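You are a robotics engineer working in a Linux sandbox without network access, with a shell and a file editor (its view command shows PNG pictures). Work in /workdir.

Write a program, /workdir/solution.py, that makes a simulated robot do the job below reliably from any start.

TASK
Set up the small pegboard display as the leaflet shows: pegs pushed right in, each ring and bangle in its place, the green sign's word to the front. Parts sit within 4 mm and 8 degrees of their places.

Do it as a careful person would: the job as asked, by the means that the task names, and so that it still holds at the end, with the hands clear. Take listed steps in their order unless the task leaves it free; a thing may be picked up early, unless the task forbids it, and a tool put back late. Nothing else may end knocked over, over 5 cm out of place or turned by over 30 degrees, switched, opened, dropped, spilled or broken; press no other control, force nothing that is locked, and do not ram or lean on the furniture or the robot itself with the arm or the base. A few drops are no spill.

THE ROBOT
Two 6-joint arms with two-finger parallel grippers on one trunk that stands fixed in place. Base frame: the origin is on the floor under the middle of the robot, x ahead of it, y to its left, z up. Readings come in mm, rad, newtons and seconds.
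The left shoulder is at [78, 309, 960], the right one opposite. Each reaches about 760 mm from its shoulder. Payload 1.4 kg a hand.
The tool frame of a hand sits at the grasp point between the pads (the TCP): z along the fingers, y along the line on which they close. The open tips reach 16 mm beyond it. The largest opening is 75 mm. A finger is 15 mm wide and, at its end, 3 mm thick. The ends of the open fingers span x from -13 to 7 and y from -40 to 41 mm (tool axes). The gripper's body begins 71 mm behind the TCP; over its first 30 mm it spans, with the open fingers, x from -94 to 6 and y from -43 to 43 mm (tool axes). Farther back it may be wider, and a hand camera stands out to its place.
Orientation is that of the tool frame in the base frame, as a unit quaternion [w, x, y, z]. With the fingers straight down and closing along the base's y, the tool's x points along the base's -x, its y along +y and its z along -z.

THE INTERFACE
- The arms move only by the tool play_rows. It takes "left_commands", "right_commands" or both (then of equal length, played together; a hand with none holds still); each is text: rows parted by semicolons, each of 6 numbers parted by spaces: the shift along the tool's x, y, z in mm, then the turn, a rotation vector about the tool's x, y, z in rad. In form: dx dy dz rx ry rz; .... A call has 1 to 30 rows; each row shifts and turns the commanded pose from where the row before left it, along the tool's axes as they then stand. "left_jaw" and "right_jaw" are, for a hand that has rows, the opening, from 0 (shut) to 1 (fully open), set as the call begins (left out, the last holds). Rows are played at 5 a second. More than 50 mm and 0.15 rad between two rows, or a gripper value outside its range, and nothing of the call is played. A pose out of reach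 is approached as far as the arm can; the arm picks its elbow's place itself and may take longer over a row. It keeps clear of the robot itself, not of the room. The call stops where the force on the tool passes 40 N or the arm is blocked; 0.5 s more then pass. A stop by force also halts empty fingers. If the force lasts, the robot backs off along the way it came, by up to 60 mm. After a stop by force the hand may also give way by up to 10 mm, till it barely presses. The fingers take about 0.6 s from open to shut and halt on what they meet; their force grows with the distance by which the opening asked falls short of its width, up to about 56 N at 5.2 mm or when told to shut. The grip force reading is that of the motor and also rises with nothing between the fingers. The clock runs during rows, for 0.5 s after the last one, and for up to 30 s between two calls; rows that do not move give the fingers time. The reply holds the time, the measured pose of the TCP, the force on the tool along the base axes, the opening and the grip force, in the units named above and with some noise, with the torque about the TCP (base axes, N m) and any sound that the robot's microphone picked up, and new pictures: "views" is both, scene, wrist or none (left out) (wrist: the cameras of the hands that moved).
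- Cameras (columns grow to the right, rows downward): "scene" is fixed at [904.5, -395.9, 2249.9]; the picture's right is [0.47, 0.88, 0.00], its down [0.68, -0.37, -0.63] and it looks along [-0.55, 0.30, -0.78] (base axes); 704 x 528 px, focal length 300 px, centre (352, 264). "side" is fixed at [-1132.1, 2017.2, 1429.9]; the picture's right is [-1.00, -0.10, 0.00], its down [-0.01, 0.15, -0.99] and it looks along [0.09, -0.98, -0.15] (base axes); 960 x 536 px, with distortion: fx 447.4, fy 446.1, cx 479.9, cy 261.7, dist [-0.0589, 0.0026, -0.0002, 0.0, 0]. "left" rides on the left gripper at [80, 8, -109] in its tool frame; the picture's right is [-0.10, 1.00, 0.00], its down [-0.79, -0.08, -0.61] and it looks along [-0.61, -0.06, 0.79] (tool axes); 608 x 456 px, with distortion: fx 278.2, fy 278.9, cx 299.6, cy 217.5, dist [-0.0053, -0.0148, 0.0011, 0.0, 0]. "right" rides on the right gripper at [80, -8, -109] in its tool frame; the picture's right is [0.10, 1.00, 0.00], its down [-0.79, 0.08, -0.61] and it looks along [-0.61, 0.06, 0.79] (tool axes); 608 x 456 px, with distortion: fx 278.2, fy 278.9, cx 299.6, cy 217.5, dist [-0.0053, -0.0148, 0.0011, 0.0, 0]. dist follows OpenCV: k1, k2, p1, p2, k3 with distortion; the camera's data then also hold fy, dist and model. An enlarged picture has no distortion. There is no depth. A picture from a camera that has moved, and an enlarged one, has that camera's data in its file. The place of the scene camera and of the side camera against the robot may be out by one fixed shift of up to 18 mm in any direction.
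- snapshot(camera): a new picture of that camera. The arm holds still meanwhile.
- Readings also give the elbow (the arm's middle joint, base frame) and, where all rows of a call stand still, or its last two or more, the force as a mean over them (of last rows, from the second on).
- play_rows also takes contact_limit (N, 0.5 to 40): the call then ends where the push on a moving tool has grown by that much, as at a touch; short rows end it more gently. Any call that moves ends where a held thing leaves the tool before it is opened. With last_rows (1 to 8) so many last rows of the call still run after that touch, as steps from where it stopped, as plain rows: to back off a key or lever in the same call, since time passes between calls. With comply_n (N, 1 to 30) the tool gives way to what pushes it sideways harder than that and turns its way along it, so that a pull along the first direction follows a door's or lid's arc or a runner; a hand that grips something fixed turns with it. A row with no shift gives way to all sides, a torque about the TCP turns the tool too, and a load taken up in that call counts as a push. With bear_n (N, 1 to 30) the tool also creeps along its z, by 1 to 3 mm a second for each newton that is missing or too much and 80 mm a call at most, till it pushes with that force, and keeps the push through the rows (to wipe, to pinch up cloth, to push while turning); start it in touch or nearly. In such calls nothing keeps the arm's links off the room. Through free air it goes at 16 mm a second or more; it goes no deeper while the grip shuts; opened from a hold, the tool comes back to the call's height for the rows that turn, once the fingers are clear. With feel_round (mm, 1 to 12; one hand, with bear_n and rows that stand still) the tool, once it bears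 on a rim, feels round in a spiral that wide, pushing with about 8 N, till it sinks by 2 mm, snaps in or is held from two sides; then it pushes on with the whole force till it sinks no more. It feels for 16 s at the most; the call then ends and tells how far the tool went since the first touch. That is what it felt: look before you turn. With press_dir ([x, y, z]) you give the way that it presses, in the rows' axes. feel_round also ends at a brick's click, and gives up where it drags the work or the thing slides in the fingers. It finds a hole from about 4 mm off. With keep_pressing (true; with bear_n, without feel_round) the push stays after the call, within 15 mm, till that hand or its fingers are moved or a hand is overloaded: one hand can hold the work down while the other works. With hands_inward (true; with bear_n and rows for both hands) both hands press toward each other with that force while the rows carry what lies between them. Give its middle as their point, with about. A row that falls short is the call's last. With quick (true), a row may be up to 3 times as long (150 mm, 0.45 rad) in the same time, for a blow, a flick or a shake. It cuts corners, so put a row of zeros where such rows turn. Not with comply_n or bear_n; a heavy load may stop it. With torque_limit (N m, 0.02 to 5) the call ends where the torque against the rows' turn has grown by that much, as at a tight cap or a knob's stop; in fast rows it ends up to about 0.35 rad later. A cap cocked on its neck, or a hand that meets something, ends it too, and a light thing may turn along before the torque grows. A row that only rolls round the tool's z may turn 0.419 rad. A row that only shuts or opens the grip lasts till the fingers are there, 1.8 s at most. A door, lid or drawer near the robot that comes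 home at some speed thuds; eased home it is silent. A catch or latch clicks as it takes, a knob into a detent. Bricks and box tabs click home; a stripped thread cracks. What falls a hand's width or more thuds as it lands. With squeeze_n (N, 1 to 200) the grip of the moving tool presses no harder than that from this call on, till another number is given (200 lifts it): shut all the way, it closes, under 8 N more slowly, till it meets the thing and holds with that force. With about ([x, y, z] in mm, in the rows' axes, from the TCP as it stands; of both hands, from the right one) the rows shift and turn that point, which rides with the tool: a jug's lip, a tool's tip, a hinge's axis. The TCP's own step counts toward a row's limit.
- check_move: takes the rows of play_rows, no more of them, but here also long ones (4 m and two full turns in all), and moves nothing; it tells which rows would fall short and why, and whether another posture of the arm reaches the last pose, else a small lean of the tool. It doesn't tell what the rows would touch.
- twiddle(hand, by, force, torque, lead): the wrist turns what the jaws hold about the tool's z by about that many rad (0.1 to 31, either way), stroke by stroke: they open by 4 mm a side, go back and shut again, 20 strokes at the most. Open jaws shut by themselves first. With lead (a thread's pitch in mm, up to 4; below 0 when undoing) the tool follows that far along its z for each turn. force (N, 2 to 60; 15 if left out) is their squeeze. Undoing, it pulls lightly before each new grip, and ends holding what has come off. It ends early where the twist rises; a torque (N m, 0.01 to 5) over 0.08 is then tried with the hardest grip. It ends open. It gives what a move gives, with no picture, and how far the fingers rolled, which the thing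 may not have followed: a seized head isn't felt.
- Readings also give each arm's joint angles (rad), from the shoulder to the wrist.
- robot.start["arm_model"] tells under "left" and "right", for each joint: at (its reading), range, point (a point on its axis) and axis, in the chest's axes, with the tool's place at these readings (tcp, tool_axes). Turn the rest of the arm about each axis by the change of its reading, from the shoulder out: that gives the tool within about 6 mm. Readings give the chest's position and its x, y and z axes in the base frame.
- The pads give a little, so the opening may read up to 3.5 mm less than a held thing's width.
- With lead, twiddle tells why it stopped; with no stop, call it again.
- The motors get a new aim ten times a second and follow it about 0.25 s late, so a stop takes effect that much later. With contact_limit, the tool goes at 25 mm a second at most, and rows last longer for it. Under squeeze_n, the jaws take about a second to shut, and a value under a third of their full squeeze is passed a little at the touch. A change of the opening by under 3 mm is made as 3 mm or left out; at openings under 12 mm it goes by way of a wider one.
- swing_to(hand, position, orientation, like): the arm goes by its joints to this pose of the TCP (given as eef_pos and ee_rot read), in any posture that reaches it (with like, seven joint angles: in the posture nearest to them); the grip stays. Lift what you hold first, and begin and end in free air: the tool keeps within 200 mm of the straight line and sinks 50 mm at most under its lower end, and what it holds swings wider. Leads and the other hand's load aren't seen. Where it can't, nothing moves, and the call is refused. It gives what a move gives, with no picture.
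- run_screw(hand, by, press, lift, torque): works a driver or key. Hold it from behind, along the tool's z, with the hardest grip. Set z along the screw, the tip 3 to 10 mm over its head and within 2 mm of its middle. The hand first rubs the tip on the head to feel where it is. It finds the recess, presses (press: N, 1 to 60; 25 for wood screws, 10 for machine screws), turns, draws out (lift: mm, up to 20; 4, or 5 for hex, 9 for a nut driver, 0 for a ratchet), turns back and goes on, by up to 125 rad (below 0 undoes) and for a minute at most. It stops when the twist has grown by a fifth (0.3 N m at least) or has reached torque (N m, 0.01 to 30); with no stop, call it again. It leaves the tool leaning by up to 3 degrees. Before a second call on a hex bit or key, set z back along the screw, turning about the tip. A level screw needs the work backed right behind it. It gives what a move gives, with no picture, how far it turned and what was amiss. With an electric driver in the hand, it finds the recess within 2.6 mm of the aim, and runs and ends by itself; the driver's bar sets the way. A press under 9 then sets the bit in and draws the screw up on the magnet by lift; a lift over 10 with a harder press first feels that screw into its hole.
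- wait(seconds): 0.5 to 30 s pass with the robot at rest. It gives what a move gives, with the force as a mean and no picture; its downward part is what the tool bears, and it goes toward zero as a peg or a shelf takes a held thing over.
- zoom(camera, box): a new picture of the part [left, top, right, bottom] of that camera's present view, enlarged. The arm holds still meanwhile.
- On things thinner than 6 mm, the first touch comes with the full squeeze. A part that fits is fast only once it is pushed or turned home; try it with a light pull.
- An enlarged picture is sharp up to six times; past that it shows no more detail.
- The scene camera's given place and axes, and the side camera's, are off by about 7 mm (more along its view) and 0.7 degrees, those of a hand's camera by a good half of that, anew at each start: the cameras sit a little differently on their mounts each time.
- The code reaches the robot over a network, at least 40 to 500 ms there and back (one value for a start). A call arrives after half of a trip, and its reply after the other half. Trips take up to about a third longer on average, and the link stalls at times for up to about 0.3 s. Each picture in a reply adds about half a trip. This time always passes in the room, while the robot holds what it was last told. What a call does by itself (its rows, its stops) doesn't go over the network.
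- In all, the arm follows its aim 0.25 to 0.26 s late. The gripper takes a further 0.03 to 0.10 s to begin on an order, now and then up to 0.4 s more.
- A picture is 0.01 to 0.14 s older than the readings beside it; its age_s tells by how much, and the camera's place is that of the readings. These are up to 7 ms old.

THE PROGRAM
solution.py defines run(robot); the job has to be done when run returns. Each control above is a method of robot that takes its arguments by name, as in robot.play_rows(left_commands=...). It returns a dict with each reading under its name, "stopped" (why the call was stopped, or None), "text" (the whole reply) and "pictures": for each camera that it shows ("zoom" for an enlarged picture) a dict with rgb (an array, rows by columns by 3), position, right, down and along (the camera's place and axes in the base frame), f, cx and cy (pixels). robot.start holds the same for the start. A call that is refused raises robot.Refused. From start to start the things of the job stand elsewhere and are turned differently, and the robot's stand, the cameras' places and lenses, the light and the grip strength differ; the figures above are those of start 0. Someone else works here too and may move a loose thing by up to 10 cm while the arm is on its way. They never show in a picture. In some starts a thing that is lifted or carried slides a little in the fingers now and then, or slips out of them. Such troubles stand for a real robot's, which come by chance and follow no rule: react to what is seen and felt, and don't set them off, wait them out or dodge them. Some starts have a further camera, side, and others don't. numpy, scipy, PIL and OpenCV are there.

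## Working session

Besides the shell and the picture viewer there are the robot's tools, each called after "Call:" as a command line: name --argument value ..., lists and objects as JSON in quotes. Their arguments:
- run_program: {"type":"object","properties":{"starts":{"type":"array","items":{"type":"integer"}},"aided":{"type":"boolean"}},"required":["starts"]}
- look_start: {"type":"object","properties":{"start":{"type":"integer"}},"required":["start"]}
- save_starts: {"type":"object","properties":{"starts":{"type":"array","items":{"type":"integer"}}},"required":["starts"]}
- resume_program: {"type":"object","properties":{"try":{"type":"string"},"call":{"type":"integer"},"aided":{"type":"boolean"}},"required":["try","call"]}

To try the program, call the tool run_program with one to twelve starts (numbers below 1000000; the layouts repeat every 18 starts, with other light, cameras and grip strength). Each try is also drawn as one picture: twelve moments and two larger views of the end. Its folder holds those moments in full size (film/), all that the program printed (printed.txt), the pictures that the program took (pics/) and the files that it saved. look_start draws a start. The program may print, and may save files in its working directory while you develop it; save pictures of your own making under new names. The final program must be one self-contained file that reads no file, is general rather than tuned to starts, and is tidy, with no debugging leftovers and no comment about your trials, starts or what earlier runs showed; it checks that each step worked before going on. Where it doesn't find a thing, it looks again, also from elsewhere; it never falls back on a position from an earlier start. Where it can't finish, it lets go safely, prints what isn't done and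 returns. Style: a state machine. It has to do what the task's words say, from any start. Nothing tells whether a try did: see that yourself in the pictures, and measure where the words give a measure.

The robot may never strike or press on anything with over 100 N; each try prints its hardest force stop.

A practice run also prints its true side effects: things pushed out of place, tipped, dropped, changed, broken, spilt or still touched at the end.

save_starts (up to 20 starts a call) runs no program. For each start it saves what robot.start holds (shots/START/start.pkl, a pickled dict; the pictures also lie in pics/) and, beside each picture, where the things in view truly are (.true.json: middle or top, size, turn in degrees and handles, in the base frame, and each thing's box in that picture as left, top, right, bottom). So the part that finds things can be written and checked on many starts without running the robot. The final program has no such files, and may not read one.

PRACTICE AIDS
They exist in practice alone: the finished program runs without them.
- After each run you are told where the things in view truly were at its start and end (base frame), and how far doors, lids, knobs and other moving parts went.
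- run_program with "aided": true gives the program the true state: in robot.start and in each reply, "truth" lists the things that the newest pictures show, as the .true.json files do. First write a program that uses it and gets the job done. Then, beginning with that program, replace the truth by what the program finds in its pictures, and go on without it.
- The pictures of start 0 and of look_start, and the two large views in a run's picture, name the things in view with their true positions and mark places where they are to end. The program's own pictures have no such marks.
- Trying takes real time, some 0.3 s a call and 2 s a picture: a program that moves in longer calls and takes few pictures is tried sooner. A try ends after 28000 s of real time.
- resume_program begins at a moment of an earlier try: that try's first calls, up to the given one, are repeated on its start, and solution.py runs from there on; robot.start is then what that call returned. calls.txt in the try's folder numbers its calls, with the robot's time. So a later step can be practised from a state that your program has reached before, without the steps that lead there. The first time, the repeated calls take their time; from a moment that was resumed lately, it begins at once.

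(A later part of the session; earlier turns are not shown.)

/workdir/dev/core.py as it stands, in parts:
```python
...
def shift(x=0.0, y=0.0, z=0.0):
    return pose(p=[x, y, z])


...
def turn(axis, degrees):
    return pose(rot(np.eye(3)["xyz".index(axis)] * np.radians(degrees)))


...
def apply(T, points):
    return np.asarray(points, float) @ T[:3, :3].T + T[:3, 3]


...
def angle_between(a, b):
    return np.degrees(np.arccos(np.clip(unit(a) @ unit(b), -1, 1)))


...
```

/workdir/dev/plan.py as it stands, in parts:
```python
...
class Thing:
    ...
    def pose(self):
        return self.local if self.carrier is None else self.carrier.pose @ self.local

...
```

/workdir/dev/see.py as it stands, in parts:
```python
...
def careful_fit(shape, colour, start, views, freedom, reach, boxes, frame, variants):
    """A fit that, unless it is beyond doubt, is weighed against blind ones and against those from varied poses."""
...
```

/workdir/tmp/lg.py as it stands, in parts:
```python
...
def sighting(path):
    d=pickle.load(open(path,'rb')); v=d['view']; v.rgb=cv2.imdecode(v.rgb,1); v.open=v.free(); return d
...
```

View /workdir/tmp/m.png

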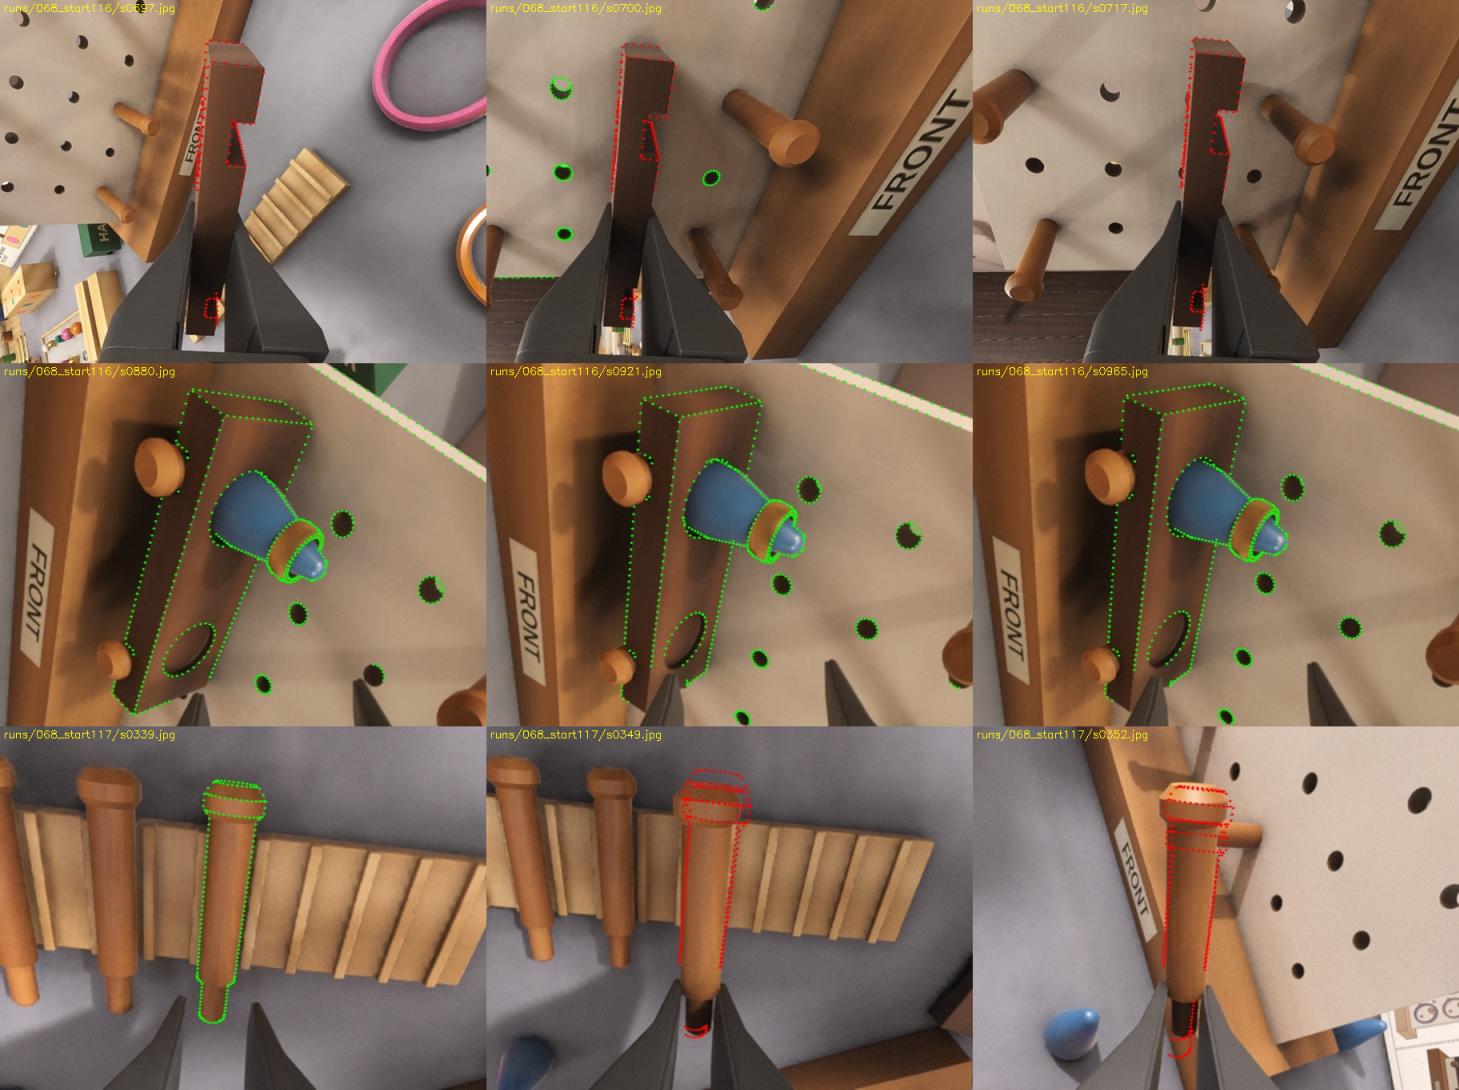

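```bash
cd /workdir/tmp; cat > c4.py <<'E'
from lg import *
np.set_printoptions(precision=1,suppress=True,linewidth=200)
R=[]
for p in sorted(glob.glob('/workdir/runs/06[1-8]_*/sights/*_shelf.pkl')):
    d=sighting(p)
    if not d['held'] or not d['truth'] or d['E'] is None: continue
    v=d['view']; shape,col,T,_,play,reach,boxes,frame=d['args']
    if play[1]>1: continue
    out=[]
    for lim in (0.7,0.9):
        def variants(best):
            slips=[]
            if best.merit<lim:
                slips=[turn('y',a) for a in (-16,-8,8,16,-32,-24,24,32)]+[shift(-6),shift(6),shift(z=6),shift(z=12)]
            return [frame@s@inv(frame)@T for s in slips]
        f=careful_fit(SHELF,col,T,[v],play,reach,boxes,frame,variants)
        out.append((f.merit,np.linalg.norm(f.pose[:3,3]-T[:3,3]),np.degrees(np.linalg.norm(log(f.pose[:3,:3]@T[:3,:3].T))),np.linalg.norm(apply(d['E'],f.pose[:3,3])-d['truth']['centre'])))
        if f.merit>0.9: out*=2; break
    if out[0][0]<0.88 or abs(out[0][1]-out[1][1])>0.3: print(p.split('/')[3],p.split('/')[-1],'%.2f d %.1f a %.1f err %.1f'%out[0],'| %.2f d %.1f a %.1f err %.1f'%out[1])
E
cat > c5.py <<'E'
from lg import *
np.set_printoptions(precision=1,suppress=True,linewidth=200)
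R=[]
for p in sorted(glob.glob('/workdir/runs/0[56]*/sights/*_cone.pkl')):
    d=sighting(p)
    v=d['view']; shape,col,T,_,play,reach,boxes,frame=d['args']
    if d['held'] or T[2,3]<800 or len(play)<6: continue
    out=[]
    for tilt,n in ((2,4),(0.8,6)):
        def variants(best): return [T@shift(z=-22)@turn('z',a)@turn('x',9)@turn('z',-a)@shift(z=24) for a in np.arange(n)*360/n]
        f=careful_fit(RINGED if col is None else CONE,col,T,[v],(2,2,0.7,tilt,tilt,0.1),reach,boxes,frame,variants)
        out.append((f.merit,np.linalg.norm(f.pose[:3,3]-T[:3,3]),angle_between(f.pose[:3,2],T[:3,2])))
    R.append(np.ravel(out))
    if max(out[0][2],out[1][2])>3: print(p.split('/')[3],p.split('/')[-1],'%.2f d %.1f a %.1f'%out[0],'| %.2f d %.1f a %.1f'%out[1])
print(len(R),np.percentile(R,[5,50,95],axis=0).round(2))
E
export OMP_NUM_THREADS=1 OPENBLAS_NUM_THREADS=1; python c4.py > c4.txt & python c5.py; wait; cat c4.txt
```

```text
061_start55 628_shelf.pkl 0.74 d 2.2 a 17.4 err 5.1 | 0.74 d 2.2 a 17.4 err 5.1
061_start55 631_shelf.pkl 0.76 d 2.3 a 16.9 err 3.3 | 0.76 d 2.3 a 16.9 err 3.3
061_start55 651_shelf.pkl 0.75 d 1.6 a 17.1 err 1.8 | 0.75 d 1.6 a 17.1 err 1.8
061_start57 713_shelf.pkl 0.87 d 0.8 a 1.0 err 0.7 | 0.87 d 0.8 a 1.0 err 0.7
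061_start58 647_shelf.pkl 0.85 d 0.5 a 0.0 err 0.7 | 0.85 d 0.5 a 0.0 err 0.7
064_start64 1247_shelf.pkl 0.87 d 2.3 a 1.5 err 4.7 | 0.87 d 2.3 a 1.5 err 4.7
064_start65 769_shelf.pkl 0.87 d 0.1 a 0.1 err 1.9 | 0.87 d 0.1 a 0.1 err 1.9
064_start71 670_shelf.pkl 0.86 d 0.3 a 0.1 err 2.4 | 0.86 d 0.3 a 0.1 err 2.4
064_start78 733_shelf.pkl 0.82 d 0.1 a 0.5 err 1.1 | 0.82 d 0.1 a 0.5 err 1.1
068_start114 662_shelf.pkl 0.87 d 0.2 a 0.1 err 1.0 | 0.87 d 0.2 a 0.1 err 1.0
068_start114 665_shelf.pkl 0.80 d 0.1 a 0.1 err 0.5 | 0.85 d 1.3 a 1.3 err 1.6
068_start116 700_shelf.pkl 0.81 d 3.7 a 2.9 err 6.7 | 0.95 d 11.1 a 2.2 err 1.2
068_start116 703_shelf.pkl 0.80 d 1.8 a 0.3 err 5.0 | 0.91 d 7.5 a 0.7 err 0.9
068_start116 713_shelf.pkl 0.76 d 0.9 a 0.5 err 3.7 | 0.89 d 5.8 a 0.7 err 1.6Traceback (most recent call last):
  File "/workdir/tmp/c5.py", line 6, in <module>
    v=d['view']; shape,col,T,_,play,reach,boxes,frame=d['args']
                 ^^^^^^^^^^^^^^^^^^^^^^^^^^^^^^^^^^^^
ValueError: not enough values to unpack (expected 8, got 7)
```

```bash
cd /workdir; wc -l dev/*.py
```

```text
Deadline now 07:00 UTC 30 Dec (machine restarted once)
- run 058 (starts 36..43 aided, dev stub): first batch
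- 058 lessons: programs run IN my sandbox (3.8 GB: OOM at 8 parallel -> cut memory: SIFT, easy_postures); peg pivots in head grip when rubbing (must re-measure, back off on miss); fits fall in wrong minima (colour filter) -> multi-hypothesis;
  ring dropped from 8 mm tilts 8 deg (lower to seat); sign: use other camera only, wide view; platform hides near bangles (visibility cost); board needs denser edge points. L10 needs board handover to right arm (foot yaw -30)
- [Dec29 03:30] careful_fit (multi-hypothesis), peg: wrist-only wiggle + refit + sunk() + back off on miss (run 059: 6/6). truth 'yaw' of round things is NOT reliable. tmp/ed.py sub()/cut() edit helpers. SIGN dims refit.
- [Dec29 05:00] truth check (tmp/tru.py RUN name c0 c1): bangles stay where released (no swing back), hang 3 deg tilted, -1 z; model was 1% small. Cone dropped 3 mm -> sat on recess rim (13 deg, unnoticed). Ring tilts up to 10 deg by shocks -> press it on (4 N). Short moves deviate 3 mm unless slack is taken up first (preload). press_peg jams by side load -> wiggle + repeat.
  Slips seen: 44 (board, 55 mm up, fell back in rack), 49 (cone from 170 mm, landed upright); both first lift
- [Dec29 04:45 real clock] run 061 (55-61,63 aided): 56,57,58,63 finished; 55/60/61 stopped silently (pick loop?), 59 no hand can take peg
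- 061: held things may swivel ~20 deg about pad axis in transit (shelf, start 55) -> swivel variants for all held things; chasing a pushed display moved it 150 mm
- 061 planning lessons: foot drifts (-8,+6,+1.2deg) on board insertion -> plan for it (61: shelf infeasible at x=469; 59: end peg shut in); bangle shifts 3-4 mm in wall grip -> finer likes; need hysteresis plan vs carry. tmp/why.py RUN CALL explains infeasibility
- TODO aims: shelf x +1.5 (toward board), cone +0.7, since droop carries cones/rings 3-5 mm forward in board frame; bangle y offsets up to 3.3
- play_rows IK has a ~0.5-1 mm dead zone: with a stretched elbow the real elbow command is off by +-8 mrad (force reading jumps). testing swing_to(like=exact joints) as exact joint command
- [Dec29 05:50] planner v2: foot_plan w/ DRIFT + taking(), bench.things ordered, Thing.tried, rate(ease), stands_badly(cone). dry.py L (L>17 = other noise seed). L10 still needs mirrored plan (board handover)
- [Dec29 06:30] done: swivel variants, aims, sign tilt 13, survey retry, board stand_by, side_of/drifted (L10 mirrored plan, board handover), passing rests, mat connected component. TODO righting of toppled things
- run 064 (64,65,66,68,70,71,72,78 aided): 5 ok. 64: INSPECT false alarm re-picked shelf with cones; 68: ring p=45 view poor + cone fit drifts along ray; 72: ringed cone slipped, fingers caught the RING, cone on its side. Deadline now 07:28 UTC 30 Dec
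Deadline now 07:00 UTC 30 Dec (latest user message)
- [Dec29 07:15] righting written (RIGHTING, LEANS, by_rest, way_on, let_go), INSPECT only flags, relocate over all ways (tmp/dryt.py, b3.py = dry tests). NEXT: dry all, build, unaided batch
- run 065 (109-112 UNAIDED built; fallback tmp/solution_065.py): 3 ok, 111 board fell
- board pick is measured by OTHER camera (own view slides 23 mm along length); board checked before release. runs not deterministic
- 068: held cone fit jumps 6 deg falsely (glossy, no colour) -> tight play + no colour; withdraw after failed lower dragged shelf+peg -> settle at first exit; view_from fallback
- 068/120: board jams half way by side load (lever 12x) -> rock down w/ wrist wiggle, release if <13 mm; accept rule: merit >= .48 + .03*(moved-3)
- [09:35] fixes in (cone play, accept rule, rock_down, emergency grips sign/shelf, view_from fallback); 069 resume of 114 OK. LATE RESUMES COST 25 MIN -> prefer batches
   358 dev/act.py
   223 dev/cal.py
   604 dev/core.py
   126 dev/dbg.py
   185 dev/find.py
   693 dev/job.py
   727 dev/plan.py
    25 dev/rec.py
   257 dev/see.py
    39 dev/tmplook.py
    17 dev/tmpsurvey.py
    38 dev/tmpx.py
  3292 total
```

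```bash
cd /workdir; cat dev/act.py
```

```text
from plan import *
#BEGIN


# ---------------------------------------------------------------- looking

# How freely a mounted thing may shift (mm) along and turn (degrees) about the display's axes.
PLAY = {"board": (3, 3, 1, 0.3, 1.5, 1), "peg": (4, 0.3, 0.3, 0.1, 1.2, 0.8), "shelf": (3, 0.7, 0.7, 0.5, 2, 1),
        "cone": (2, 2, 0.7, 2, 2, 0.1), "ring": (0.7, 0.7, 2.5, 4, 4, 0.1), "bangle": (4, 1, 0.7, 0.1, 3, 5),
        "sign": (0.7, 4, 1.5, 1.5, 2, 0.5)}
# The same for things that are held, in the tool's axes.
HELD_PLAY = {"peg": (1.2, 0.6, 1.2, 2.5, 5, 0.1), "bangle": (2, 0.8, 2, 4, 2.5, 1.5), "cone": (1.2, 0.6, 1.2, 0.6, 0.8, 0.6)}


class Lost(Trouble):
    """A thing is not where it was thought to be."""

    def __init__(self, thing, text="the %s is not where it was"):
        super().__init__(text % thing.kind)
        self.thing = thing


def around(thing, margin):
    return apply(thing.pose, CORNERS * (thing.shape.half + margin))


def picture(arm, points=None):
    """A picture from the hand at rest, enlarged round some points if they are given."""
    arm.rest(2)
    if points is not None:
        wide = View(arm, arm.robot.start["pictures"][arm.name])
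        pixels = np.clip(wide.project(points), 0, wide.size)
        half = np.clip(np.max(np.ptp(pixels, axis=0) / wide.size), 1 / 6, 1) * wide.size / 2
        middle = np.clip((pixels.min(0) + pixels.max(0)) / 2, half, wide.size - half)
        if half[0] < 0.42 * wide.size[0]:
            box = [int(v) for v in np.r_[middle - half, middle + half]]
            return View(arm, arm.robot.zoom(camera=arm.name, box=box)["pictures"]["zoom"])
    return View(arm, arm.robot.snapshot(camera=arm.name)["pictures"][arm.name])


def looseness(bench, thing, viewer, reach):
    """How freely a thing may shift (mm) and turn (degrees) along and about the axes of a frame, and that frame."""
    if thing.holder:
        play = HELD_PLAY.get(thing.family, (2, 0.8, 2, 1.5, 2.5, 1.5))
        return play if thing.holder is viewer else (2, 2, 2, 1.5, 1.5, 1.5), thing.holder.pose @ shift(z=8)
    if thing.carrier is None:
        return resting_play(thing.kind, thing.pose, reach)
    pivot = apply(thing.pose, {"board": (0, 0, -105), "peg": (0, 0, 28)}.get(thing.family, (0, 0, 0)))
    scale = max(reach / 9, 1) ** np.array([1, 1, 0, 0, 0, 1]) if thing is bench.board else 1
    return np.multiply(PLAY[thing.family], scale), pose(bench.foot.pose[:3, :3], pivot)


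def sight(bench, thing, views, reach=6.0):
    """Refits a thing where it is thought to be; tells whether the pictures bear it out, or None if it is hidden."""
    ringed = thing.kind == "cone" and len(bench.riders(thing)) > 1
    T, screens = thing.pose, bench.screens(*bench.riders(thing) if ringed else [thing], size=0)
    play, frame = looseness(bench, thing, views[0].arm, reach)

    def variants(best):
        """Other poses to start from: a held thing may have swivelled or slid between the pads, long things also fit
        fairly well when slid along, a cone may stand on the rim of its recess, and holes are found only from close by."""
        S, slips, poor = best.pose, [], best.merit < (0.55 if ringed else 0.7)
        if thing.holder and (thing.kind == "peg" or poor):
            slips = [turn("y", a) for a in (-16, -8, 8, 16)]
            if poor:
                slips += [turn("y", a) for a in (-32, -24, 24, 32)] + [shift(-6), shift(6), shift(z=6), shift(z=12)]
            slips = [frame @ slip @ inv(frame) @ T for slip in slips]
        if thing.kind == "peg":
            return slips + [S @ shift(z=z) for z in (-5, 5)]
        if thing.kind == "cone" and thing.carrier is bench.shelf:
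            return [T @ shift(z=-22) @ turn(axis, a) @ shift(z=24) for axis in "xy" for a in (-9, 9)]
        if thing.carrier is bench.foot:
            ticks = 7 * np.arange(-(reach // 7), reach // 7 + 1)
            return [T @ shift(x, y) for x in ticks for y in ticks]
        slides = (-30, -20, -10, 10, 20, 30) if thing.carrier is None else (-6, 6) * (thing.kind == "sign")
        return slips + [S @ shift(y=y) for y in slides if thing.shape.half[1] > 60]

    # Between the fingers the glossy cone shows hardly any colour.
    colour = None if ringed or (thing.kind == "cone" and thing.holder) else thing.colour
    found = careful_fit(RINGED if ringed else thing.shape, colour, T, views, play, reach, screens, frame, variants)
    away = np.linalg.norm(found.pose[:3, 3] - T[:3, 3])
    if found.seen < 24:
        return None
    if found.merit < 0.48 + np.clip(0.03 * (away - 3), 0, 0.2):
        return False
    if thing.holder is views[0].arm and thing.kind != "peg":
        # A part that is half hidden is measured worse than it was in free air.
        thing.seen = max(thing.seen, found.seen)
        if found.seen < 0.8 * thing.seen and away < 4:
            return True
    if thing.carrier is bench.foot:
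        bench.foot.put(standing(spot_of(found.pose @ inv(SEAT))))
    thing.put(found.pose, thing.carrier)
    return True


def track(bench, thing, views, reach=6.0):
    """Sights a thing, and widens the search as long as the pictures speak against it."""
    shows = sight(bench, thing, views, reach)
    if shows is False and reach < (20 if thing.shape.half.max() > 100 else 12):
        return track(bench, thing, views, reach + min(reach, 8) + 2)
    return shows


def relocate(bench, thing, views, area):
    """Searches an area of the bench for a thing that has been moved or has fallen; tells whether it was found."""
    others = [t.pose[:3, 3] for t in bench.things if t is not thing and t.kind == thing.kind]
    screens, best, T = bench.screens(*bench.riders(thing)), 0.55, None
    for way in range(len(KINDS[thing.kind][2])):
        for found in find(thing.kind, views, area, len(others) + 1, screens, way=way):
            if all(np.linalg.norm(found.pose[:3, 3] - p) > 15 for p in others):
                fits = [refine(thing.kind, found.pose, [view], screens, 3.0) for view in views]
                support = sum(f.support * f.seen for f in fits) / (sum(f.seen for f in fits) + 15)
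                if support > best:
                    best, T = support, found.pose
    if T is None:
        return False
    if thing.kind == "sign":
        T = faced(T, views, screens)
    if thing.carrier is bench.foot:
        T = max(T @ thing.likes(), key=lambda S: S[:3, 0] @ thing.pose[:3, 0])
        bench.foot.put(standing(spot_of(T @ inv(SEAT))))
    thing.put(T, bench.foot if thing.carrier is bench.foot else None)
    return True


def vantage(arm, point, direction, distance, solids, screens):
    """A posture from which the hand's camera sees a point from about a direction and a distance."""
    random = np.random.default_rng(2)
    n = 4000
    back = unit(unit(np.array(direction, float)) + random.normal(0, 0.3, (n, 3)))
    away = distance * random.uniform(0.8, 1.4, n)
    across = unit(np.cross(back, random.normal(0, 1, (n, 3))))
    cameras = np.tile(np.eye(4), (n, 1, 1))
    cameras[:, :3] = np.stack([across, np.cross(-back, across), -back, point + away[:, None] * back], -1)
    q = arm.solve(cameras @ turn("x", -20) @ inv(arm.mount))
    cost = np.sum((back - unit(np.array(direction, float))) ** 2, 1) * 8 + np.log(away / distance) ** 2 * 6 + 0.1 * np.abs(q[:, 5])
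    order = np.array([k for k in np.argsort(cost) if arm.room(q[k]) > 0.08][:300], int)
    if len(order):
        order = order[(arm.clearance(q[order], solids) > 24) & (arm.apart(q[order]) > 40)]
    for k in order:
        if not hidden(cameras[k, :3, 3], point[None], screens)[0]:
            return q[k]
    return None


# ---------------------------------------------------------------- handling

FRICTION = 0.42
WEIGHTS = {"foot": 7.5, "board": 5.7, "shelf": 0.65, "sign": 0.9, "bangle": 0.2}


def holds(arm, grip):
    return grip.width - 4.5 < arm.gap < grip.width + 3


def attach(bench, thing, T, arm, grip):
    """Notes that an arm has taken a thing which lay at T; the pads have centred it."""
    local = inv(arm.pose) @ T
    local[1, 3] -= apply(local, grip.pose[:3, 3])[1]
    thing.put(arm.pose @ local, arm)
    thing.grip, thing.seen = grip, 0
    thing.tried[arm, grip] += 1
    bear(bench, thing)


def bear(bench, thing):
    """Has the arm allow for the bulk and the weight of what it holds."""
    arm = thing.holder
    arm.load = np.vstack([rider.balls(inv(arm.pose) @ rider.pose) for rider in bench.riders(thing)])
    arm.forces = {"weight": (thing.local[:3, 3], WEIGHTS.get(thing.family, 0.1) * UP)}


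def unload(arm):
    arm.load, arm.forces = np.zeros((0, 4)), {}


def move(arm, goal, step=15.0, **options):
    """Moves straight to a pose; a stop on the way is a trouble."""
    if not arm.line(goal, step, **options) or arm.short_of(goal):
        raise Trouble("the %s arm was held up" % arm.name)


def yield_to(arm, goal, step=4.0):
    """Aims at a pose without leading the joints, so that what the hand touches can guide it."""
    if not arm.send(arm.spaced([arm.aim(arm.to_read(arm.solve(goal)))], step)):
        raise Trouble("the %s arm was stopped" % arm.name)


def close_in(arm, goal, by, tolerance=1.2):
    """Brings the fingers exactly to a pose, coming from a shift of some millimetres."""
    move(arm, moved(goal, by), 10.0)
    arm.settle(goal, (0, 0, 10), tolerance, 25.0)


def tilted(thing, place, vertex, shift_by, about_x, about_y):
    """The tool pose with the held thing near its place, tilted about one of its vertices."""
    return place @ pose(p=np.add(vertex, shift_by)) @ turn("x", about_x) @ turn("y", about_y) @ pose(p=-vertex) @ inv(thing.local)


def seat_board(arm, board, place):
    """Puts one corner of the tilted board into the slot, against its corner, and then rights the board."""
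    vertex = np.array([-9, 130 * arm.sign, -117.5])
    tip, weight = apply(board.local, vertex), arm.forces["weight"]

    def at(x, y, depth, about_x, about_y):
        return tilted(board, place, vertex, (x, y * arm.sign, 28 - depth), -about_x * arm.sign, -about_y)

    move(arm, at(4, -5, -8, 3, 10))
    arm.settle(at(4, -5, -8, 3, 10), tip, 1.5, 100)
    move(arm, at(4, -5, 8, 3, 10), 3.0, learn=0)
    arm.forces["press"] = (tip, place[:3, :3] @ [-1.5, 1.5 * arm.sign, -1.5])
    for step in ((8, 3, 10), (9, 3, 7), (11, 3, 4), (13, 3, 2), (14, 3, 0), (15, 2, 0), (17, 1, 0), (22, 0, 0), (30, 0, 0)):
        yield_to(arm, at(0, 0, *step))
    arm.forces = {"weight": weight}
    yield_to(arm, at(0, 0, 40, 0, 0))
    arm.forces = {"press": (np.zeros(3), -12 * UP)}
    arm.rest()


def rock_down(arm, board, height):
    """Rocks a board that binds in its slot, so that its weight takes it down by the height that is left."""
    arm.forces = {}
    wiggle(arm, np.zeros(3), arm.pose, moved(arm.pose, -(height + 2) * UP), board.pose[:3, :2].T, 4.0)
    arm.rest(2)


def seat_sign(arm, sign, place):
    """Lays the front lip of the tilted sign against the board's face and then rights the sign."""
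    side = np.sign(inv(sign.local)[1, 3] - 100 * inv(sign.local)[1, 2] + 1e-6)
    vertex = np.array([-9.8, 70 * side, -22.3])
    tip = apply(sign.local, vertex)

    def at(x, depth, about_x, about_y):
        return tilted(sign, place, vertex, (x, 0, 14 - depth), -about_x * side, -about_y)

    move(arm, at(-5, -4, 2, 13))
    arm.settle(at(-5, -4, 2, 13), tip, 0.8, 70)
    for step in ((-5, 5.5, 2, 13), (3.5, 6, 2, 13), (3.5, 6.5, 2, 7), (3, 7.5, 2, 2), (3, 8, 2, 0), (2, 9, 1, 0),
                 (1.5, 11, 0, 0), (0.8, 13, 0, 0)):
        move(arm, at(*step), 3.0, learn=0)


def give(bench, peg):
    """How far the board may lean back at the height of a peg before it stands firm."""
    return 2.0 + 0.03 * (peg.pose[2, 3] - bench.foot.pose[2, 3])


def sunk(peg, view, place):
    """How deep a peg is in its hole, told by how much of its thin end shows against the board."""
    near, z = unit(apply(inv(peg.pose), view.eye) * [1, 1, 0]), np.arange(23.5, 38.6, 0.5)
    lines = [apply(peg.pose, 4.9 * near + z[:, None] * UP), apply(peg.pose, 7 * near + (z[:, None] - 22) * UP),
             apply(place, circle(21.5 * UP, *np.eye(3)[:2], 15.0, len(z))[0])]
    end, body, board = tint(view.sample(view.blurred(0.5), np.array(lines))) * [0.3, 1, 1]
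    showing = np.linalg.norm(end - np.median(board, 0), axis=1) - np.linalg.norm(end - np.median(body, 0), axis=1)
    return 38.8 - z[np.cumsum(np.r_[0, showing[:-1]]).argmax()]


def wiggle(arm, point, start, end, across, sway, phase=0.0, rows=28):
    """Goes from one pose to another while the wrist sways a point of the tool to all sides in the plane of two axes."""
    n = np.arange(1, rows + 1)
    heading, size = phase + np.pi * n / rows, sway * np.sin(np.pi * n / 3.5)
    path = arm.solve(np.array([moved(end, max(0, 1 - 1.4 * k / rows) * (start - end)[:3, 3]) for k in n]))
    levers = across @ jacobian(arm.base, arm.q, apply(arm.pose, point))[:3, 3:5]
    path[:, 3:5] += np.c_[np.cos(heading), np.sin(heading)] * size[:, None] @ np.linalg.pinv(levers, 0.15).T
    if not arm.send(arm.lead(path)[0][1::2]):
        raise Trouble("the %s arm was stopped" % arm.name)


def seat_peg(bench, arm, peg, place):
    """Rubs the peg's tip lightly on the hole and works it in; after a miss it backs off and aims anew.

    place() gives the peg's present place. Positions are those of the tip, from the mouth of the hole."""
    def at(position):
        return place() @ pose(p=position - 17.3 * UP) @ inv(peg.local)

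    def tip():
        return apply(peg.local, (0, 0, 38.8))

    def look():
        view = picture(arm, apply(peg.pose, CORNERS * [60, 60, 42] + [0, 0, 10]))
        if not holds(arm, peg.grip):
            raise Lost(peg)
        if not track(bench, bench.board, [view]):
            raise Lost(bench.board)
        sight(bench, peg, [view], 4.0)
        return view, apply(inv(place()) @ arm.pose, tip()) - 21.5 * UP

    # One camera tells the distance along its line of sight least well; a touch shows where the face seems to be.
    face, drift = -0.9, np.zeros(3)
    for attempt in range(7):
        move(arm, at(-5 * UP), 6.0, learn=0)
        ray = 21.5 * UP - apply(inv(place()), look()[0].eye)
        mouth = face * ray / ray[2]
        arm.settle(at(mouth - 1.5 * UP), tip(), 0.7, 20.0, tries=7)
        start, reached, stalls = mouth - drift, 0.0, 0
        arm.forces["press"] = (tip(), 1.0 * place()[:3, 2])
        while stalls < (3 if reached else 1):
            end = start + UP * (min(6.5, 17.5 - reached) if reached else give(bench, peg) / 2)
            wiggle(arm, tip(), at(start), at(end), place()[:3, :2].T, 3.3 + 0.3 * attempt + stalls, 0.9 * (attempt + stalls))
            view, start = look()
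            depth = sunk(peg, view, place())
            if min(depth, start[2] + 1.5) > 12:
                return
            stalls, reached = (0, depth) if depth > max(reached + 1, 2.9) else (stalls + 1, reached)
        del arm.forces["press"]
        move(arm, moved(arm.pose, -(reached + 4) * place()[:3, 2]), 3.0, learn=0)
        if not reached:
            face = (face + np.clip(start[2], -2.5, 1.5)) / 2
            drift = np.clip(0.5 * drift + 0.3 * (start - mouth), -2, 2) * [1, 1, 0]
    raise Trouble("a peg does not find its hole")


def press_peg(bench, arm, peg, place, extra):
    """Pushes a peg right in with the tips of the shut fingers, which sway so that it does not bind."""
    axis, R, tip = place[:3, 2], arm.pose[:3, :3], np.array([5.0, 0, 16])
    home = pose(R, apply(place, (0, 0, -39)) - 1.5 * UP - R @ tip)
    clear = moved(home, (min((inv(place) @ peg.pose)[2, 3], 0) - 3.5) * axis)
    move(arm, moved(clear, -7 * axis))
    arm.grip(0, rows=4)
    arm.settle(clear, tip, 1.0, 10.0)
    wiggle(arm, tip, clear, moved(home, (0.6 * give(bench, peg) + extra) * axis), place[:3, :2].T, 1.5, rows=21)


def lower(arm, thing, place, heights=(4.0, 0.0), push=0.0):
    """Brings the held thing down to its place, centring it at each of some heights, and pushes it on (N)."""
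    goal, middle = place @ inv(thing.local), thing.local[:3, 3]
    move(arm, moved(goal, (heights[0] + 2) * UP), 6.0)
    for height in heights:
        miss = arm.settle(moved(goal, height * UP), middle, 0.7, 30.0, np.diag([1, 1, 0.6]), 12 if height > 0 else 3)
        if miss > (2.5 + 0.1 * height if height > 0 else 4.0):
            raise Trouble("the %s does not come down to its place" % thing.kind)
    if push:
        arm.forces["press"] = (middle, -push * UP)
        arm.rest(3)


def drag(arm, foot, grip, way):
    """Slides the pinched foot along a way of spots. The arm bears part of its weight and makes up for the friction."""
    soles, ahead, aim = CORNERS[::2] * [50, 135, 17], np.zeros(3), spot_of(foot.pose)
    local = inv(arm.pose) @ foot.pose
    lift = 3.0 if abs(grip.pose[1, 3]) > 60 else 5.0
    shares = np.maximum(WEIGHTS["foot"] - lift * (1 + soles[:, 1] * grip.pose[1, 3] / 135 ** 2), 0) / 4
    for spot in list(way[4:-2:4]) + [way[-1]] * 3:
        headings = unit(apply(standing(spot), soles) - apply(foot.pose, soles))
        arm.forces = dict(enumerate(zip(apply(local, soles), FRICTION * shares[:, None] * headings)))
        arm.forces["weight"] = (np.array([0, 0, 12.0]), lift * UP)
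        path = arm.solve(standing(sweep(aim, spot + ahead)[1:]) @ inv(local))
        if arm.room(path).min() < -0.02 or not arm.follow(path, 6.0, learn=0):
            return
        aim = spot + ahead
        foot.put(standing(spot_of(arm.pose @ local)))
        lag = spot_gap(spot_of(foot.pose), spot)
        if not holds(arm, grip) or np.any(np.abs(lag) > [35, 35, 14]):
            return
        if np.all(spot == way[-1]) and np.all(np.abs(lag) < [3, 4, 1.2]):
            return
        ahead = np.clip(ahead + 0.8 * lag, [-20, -20, -10], [20, 20, 10])
```

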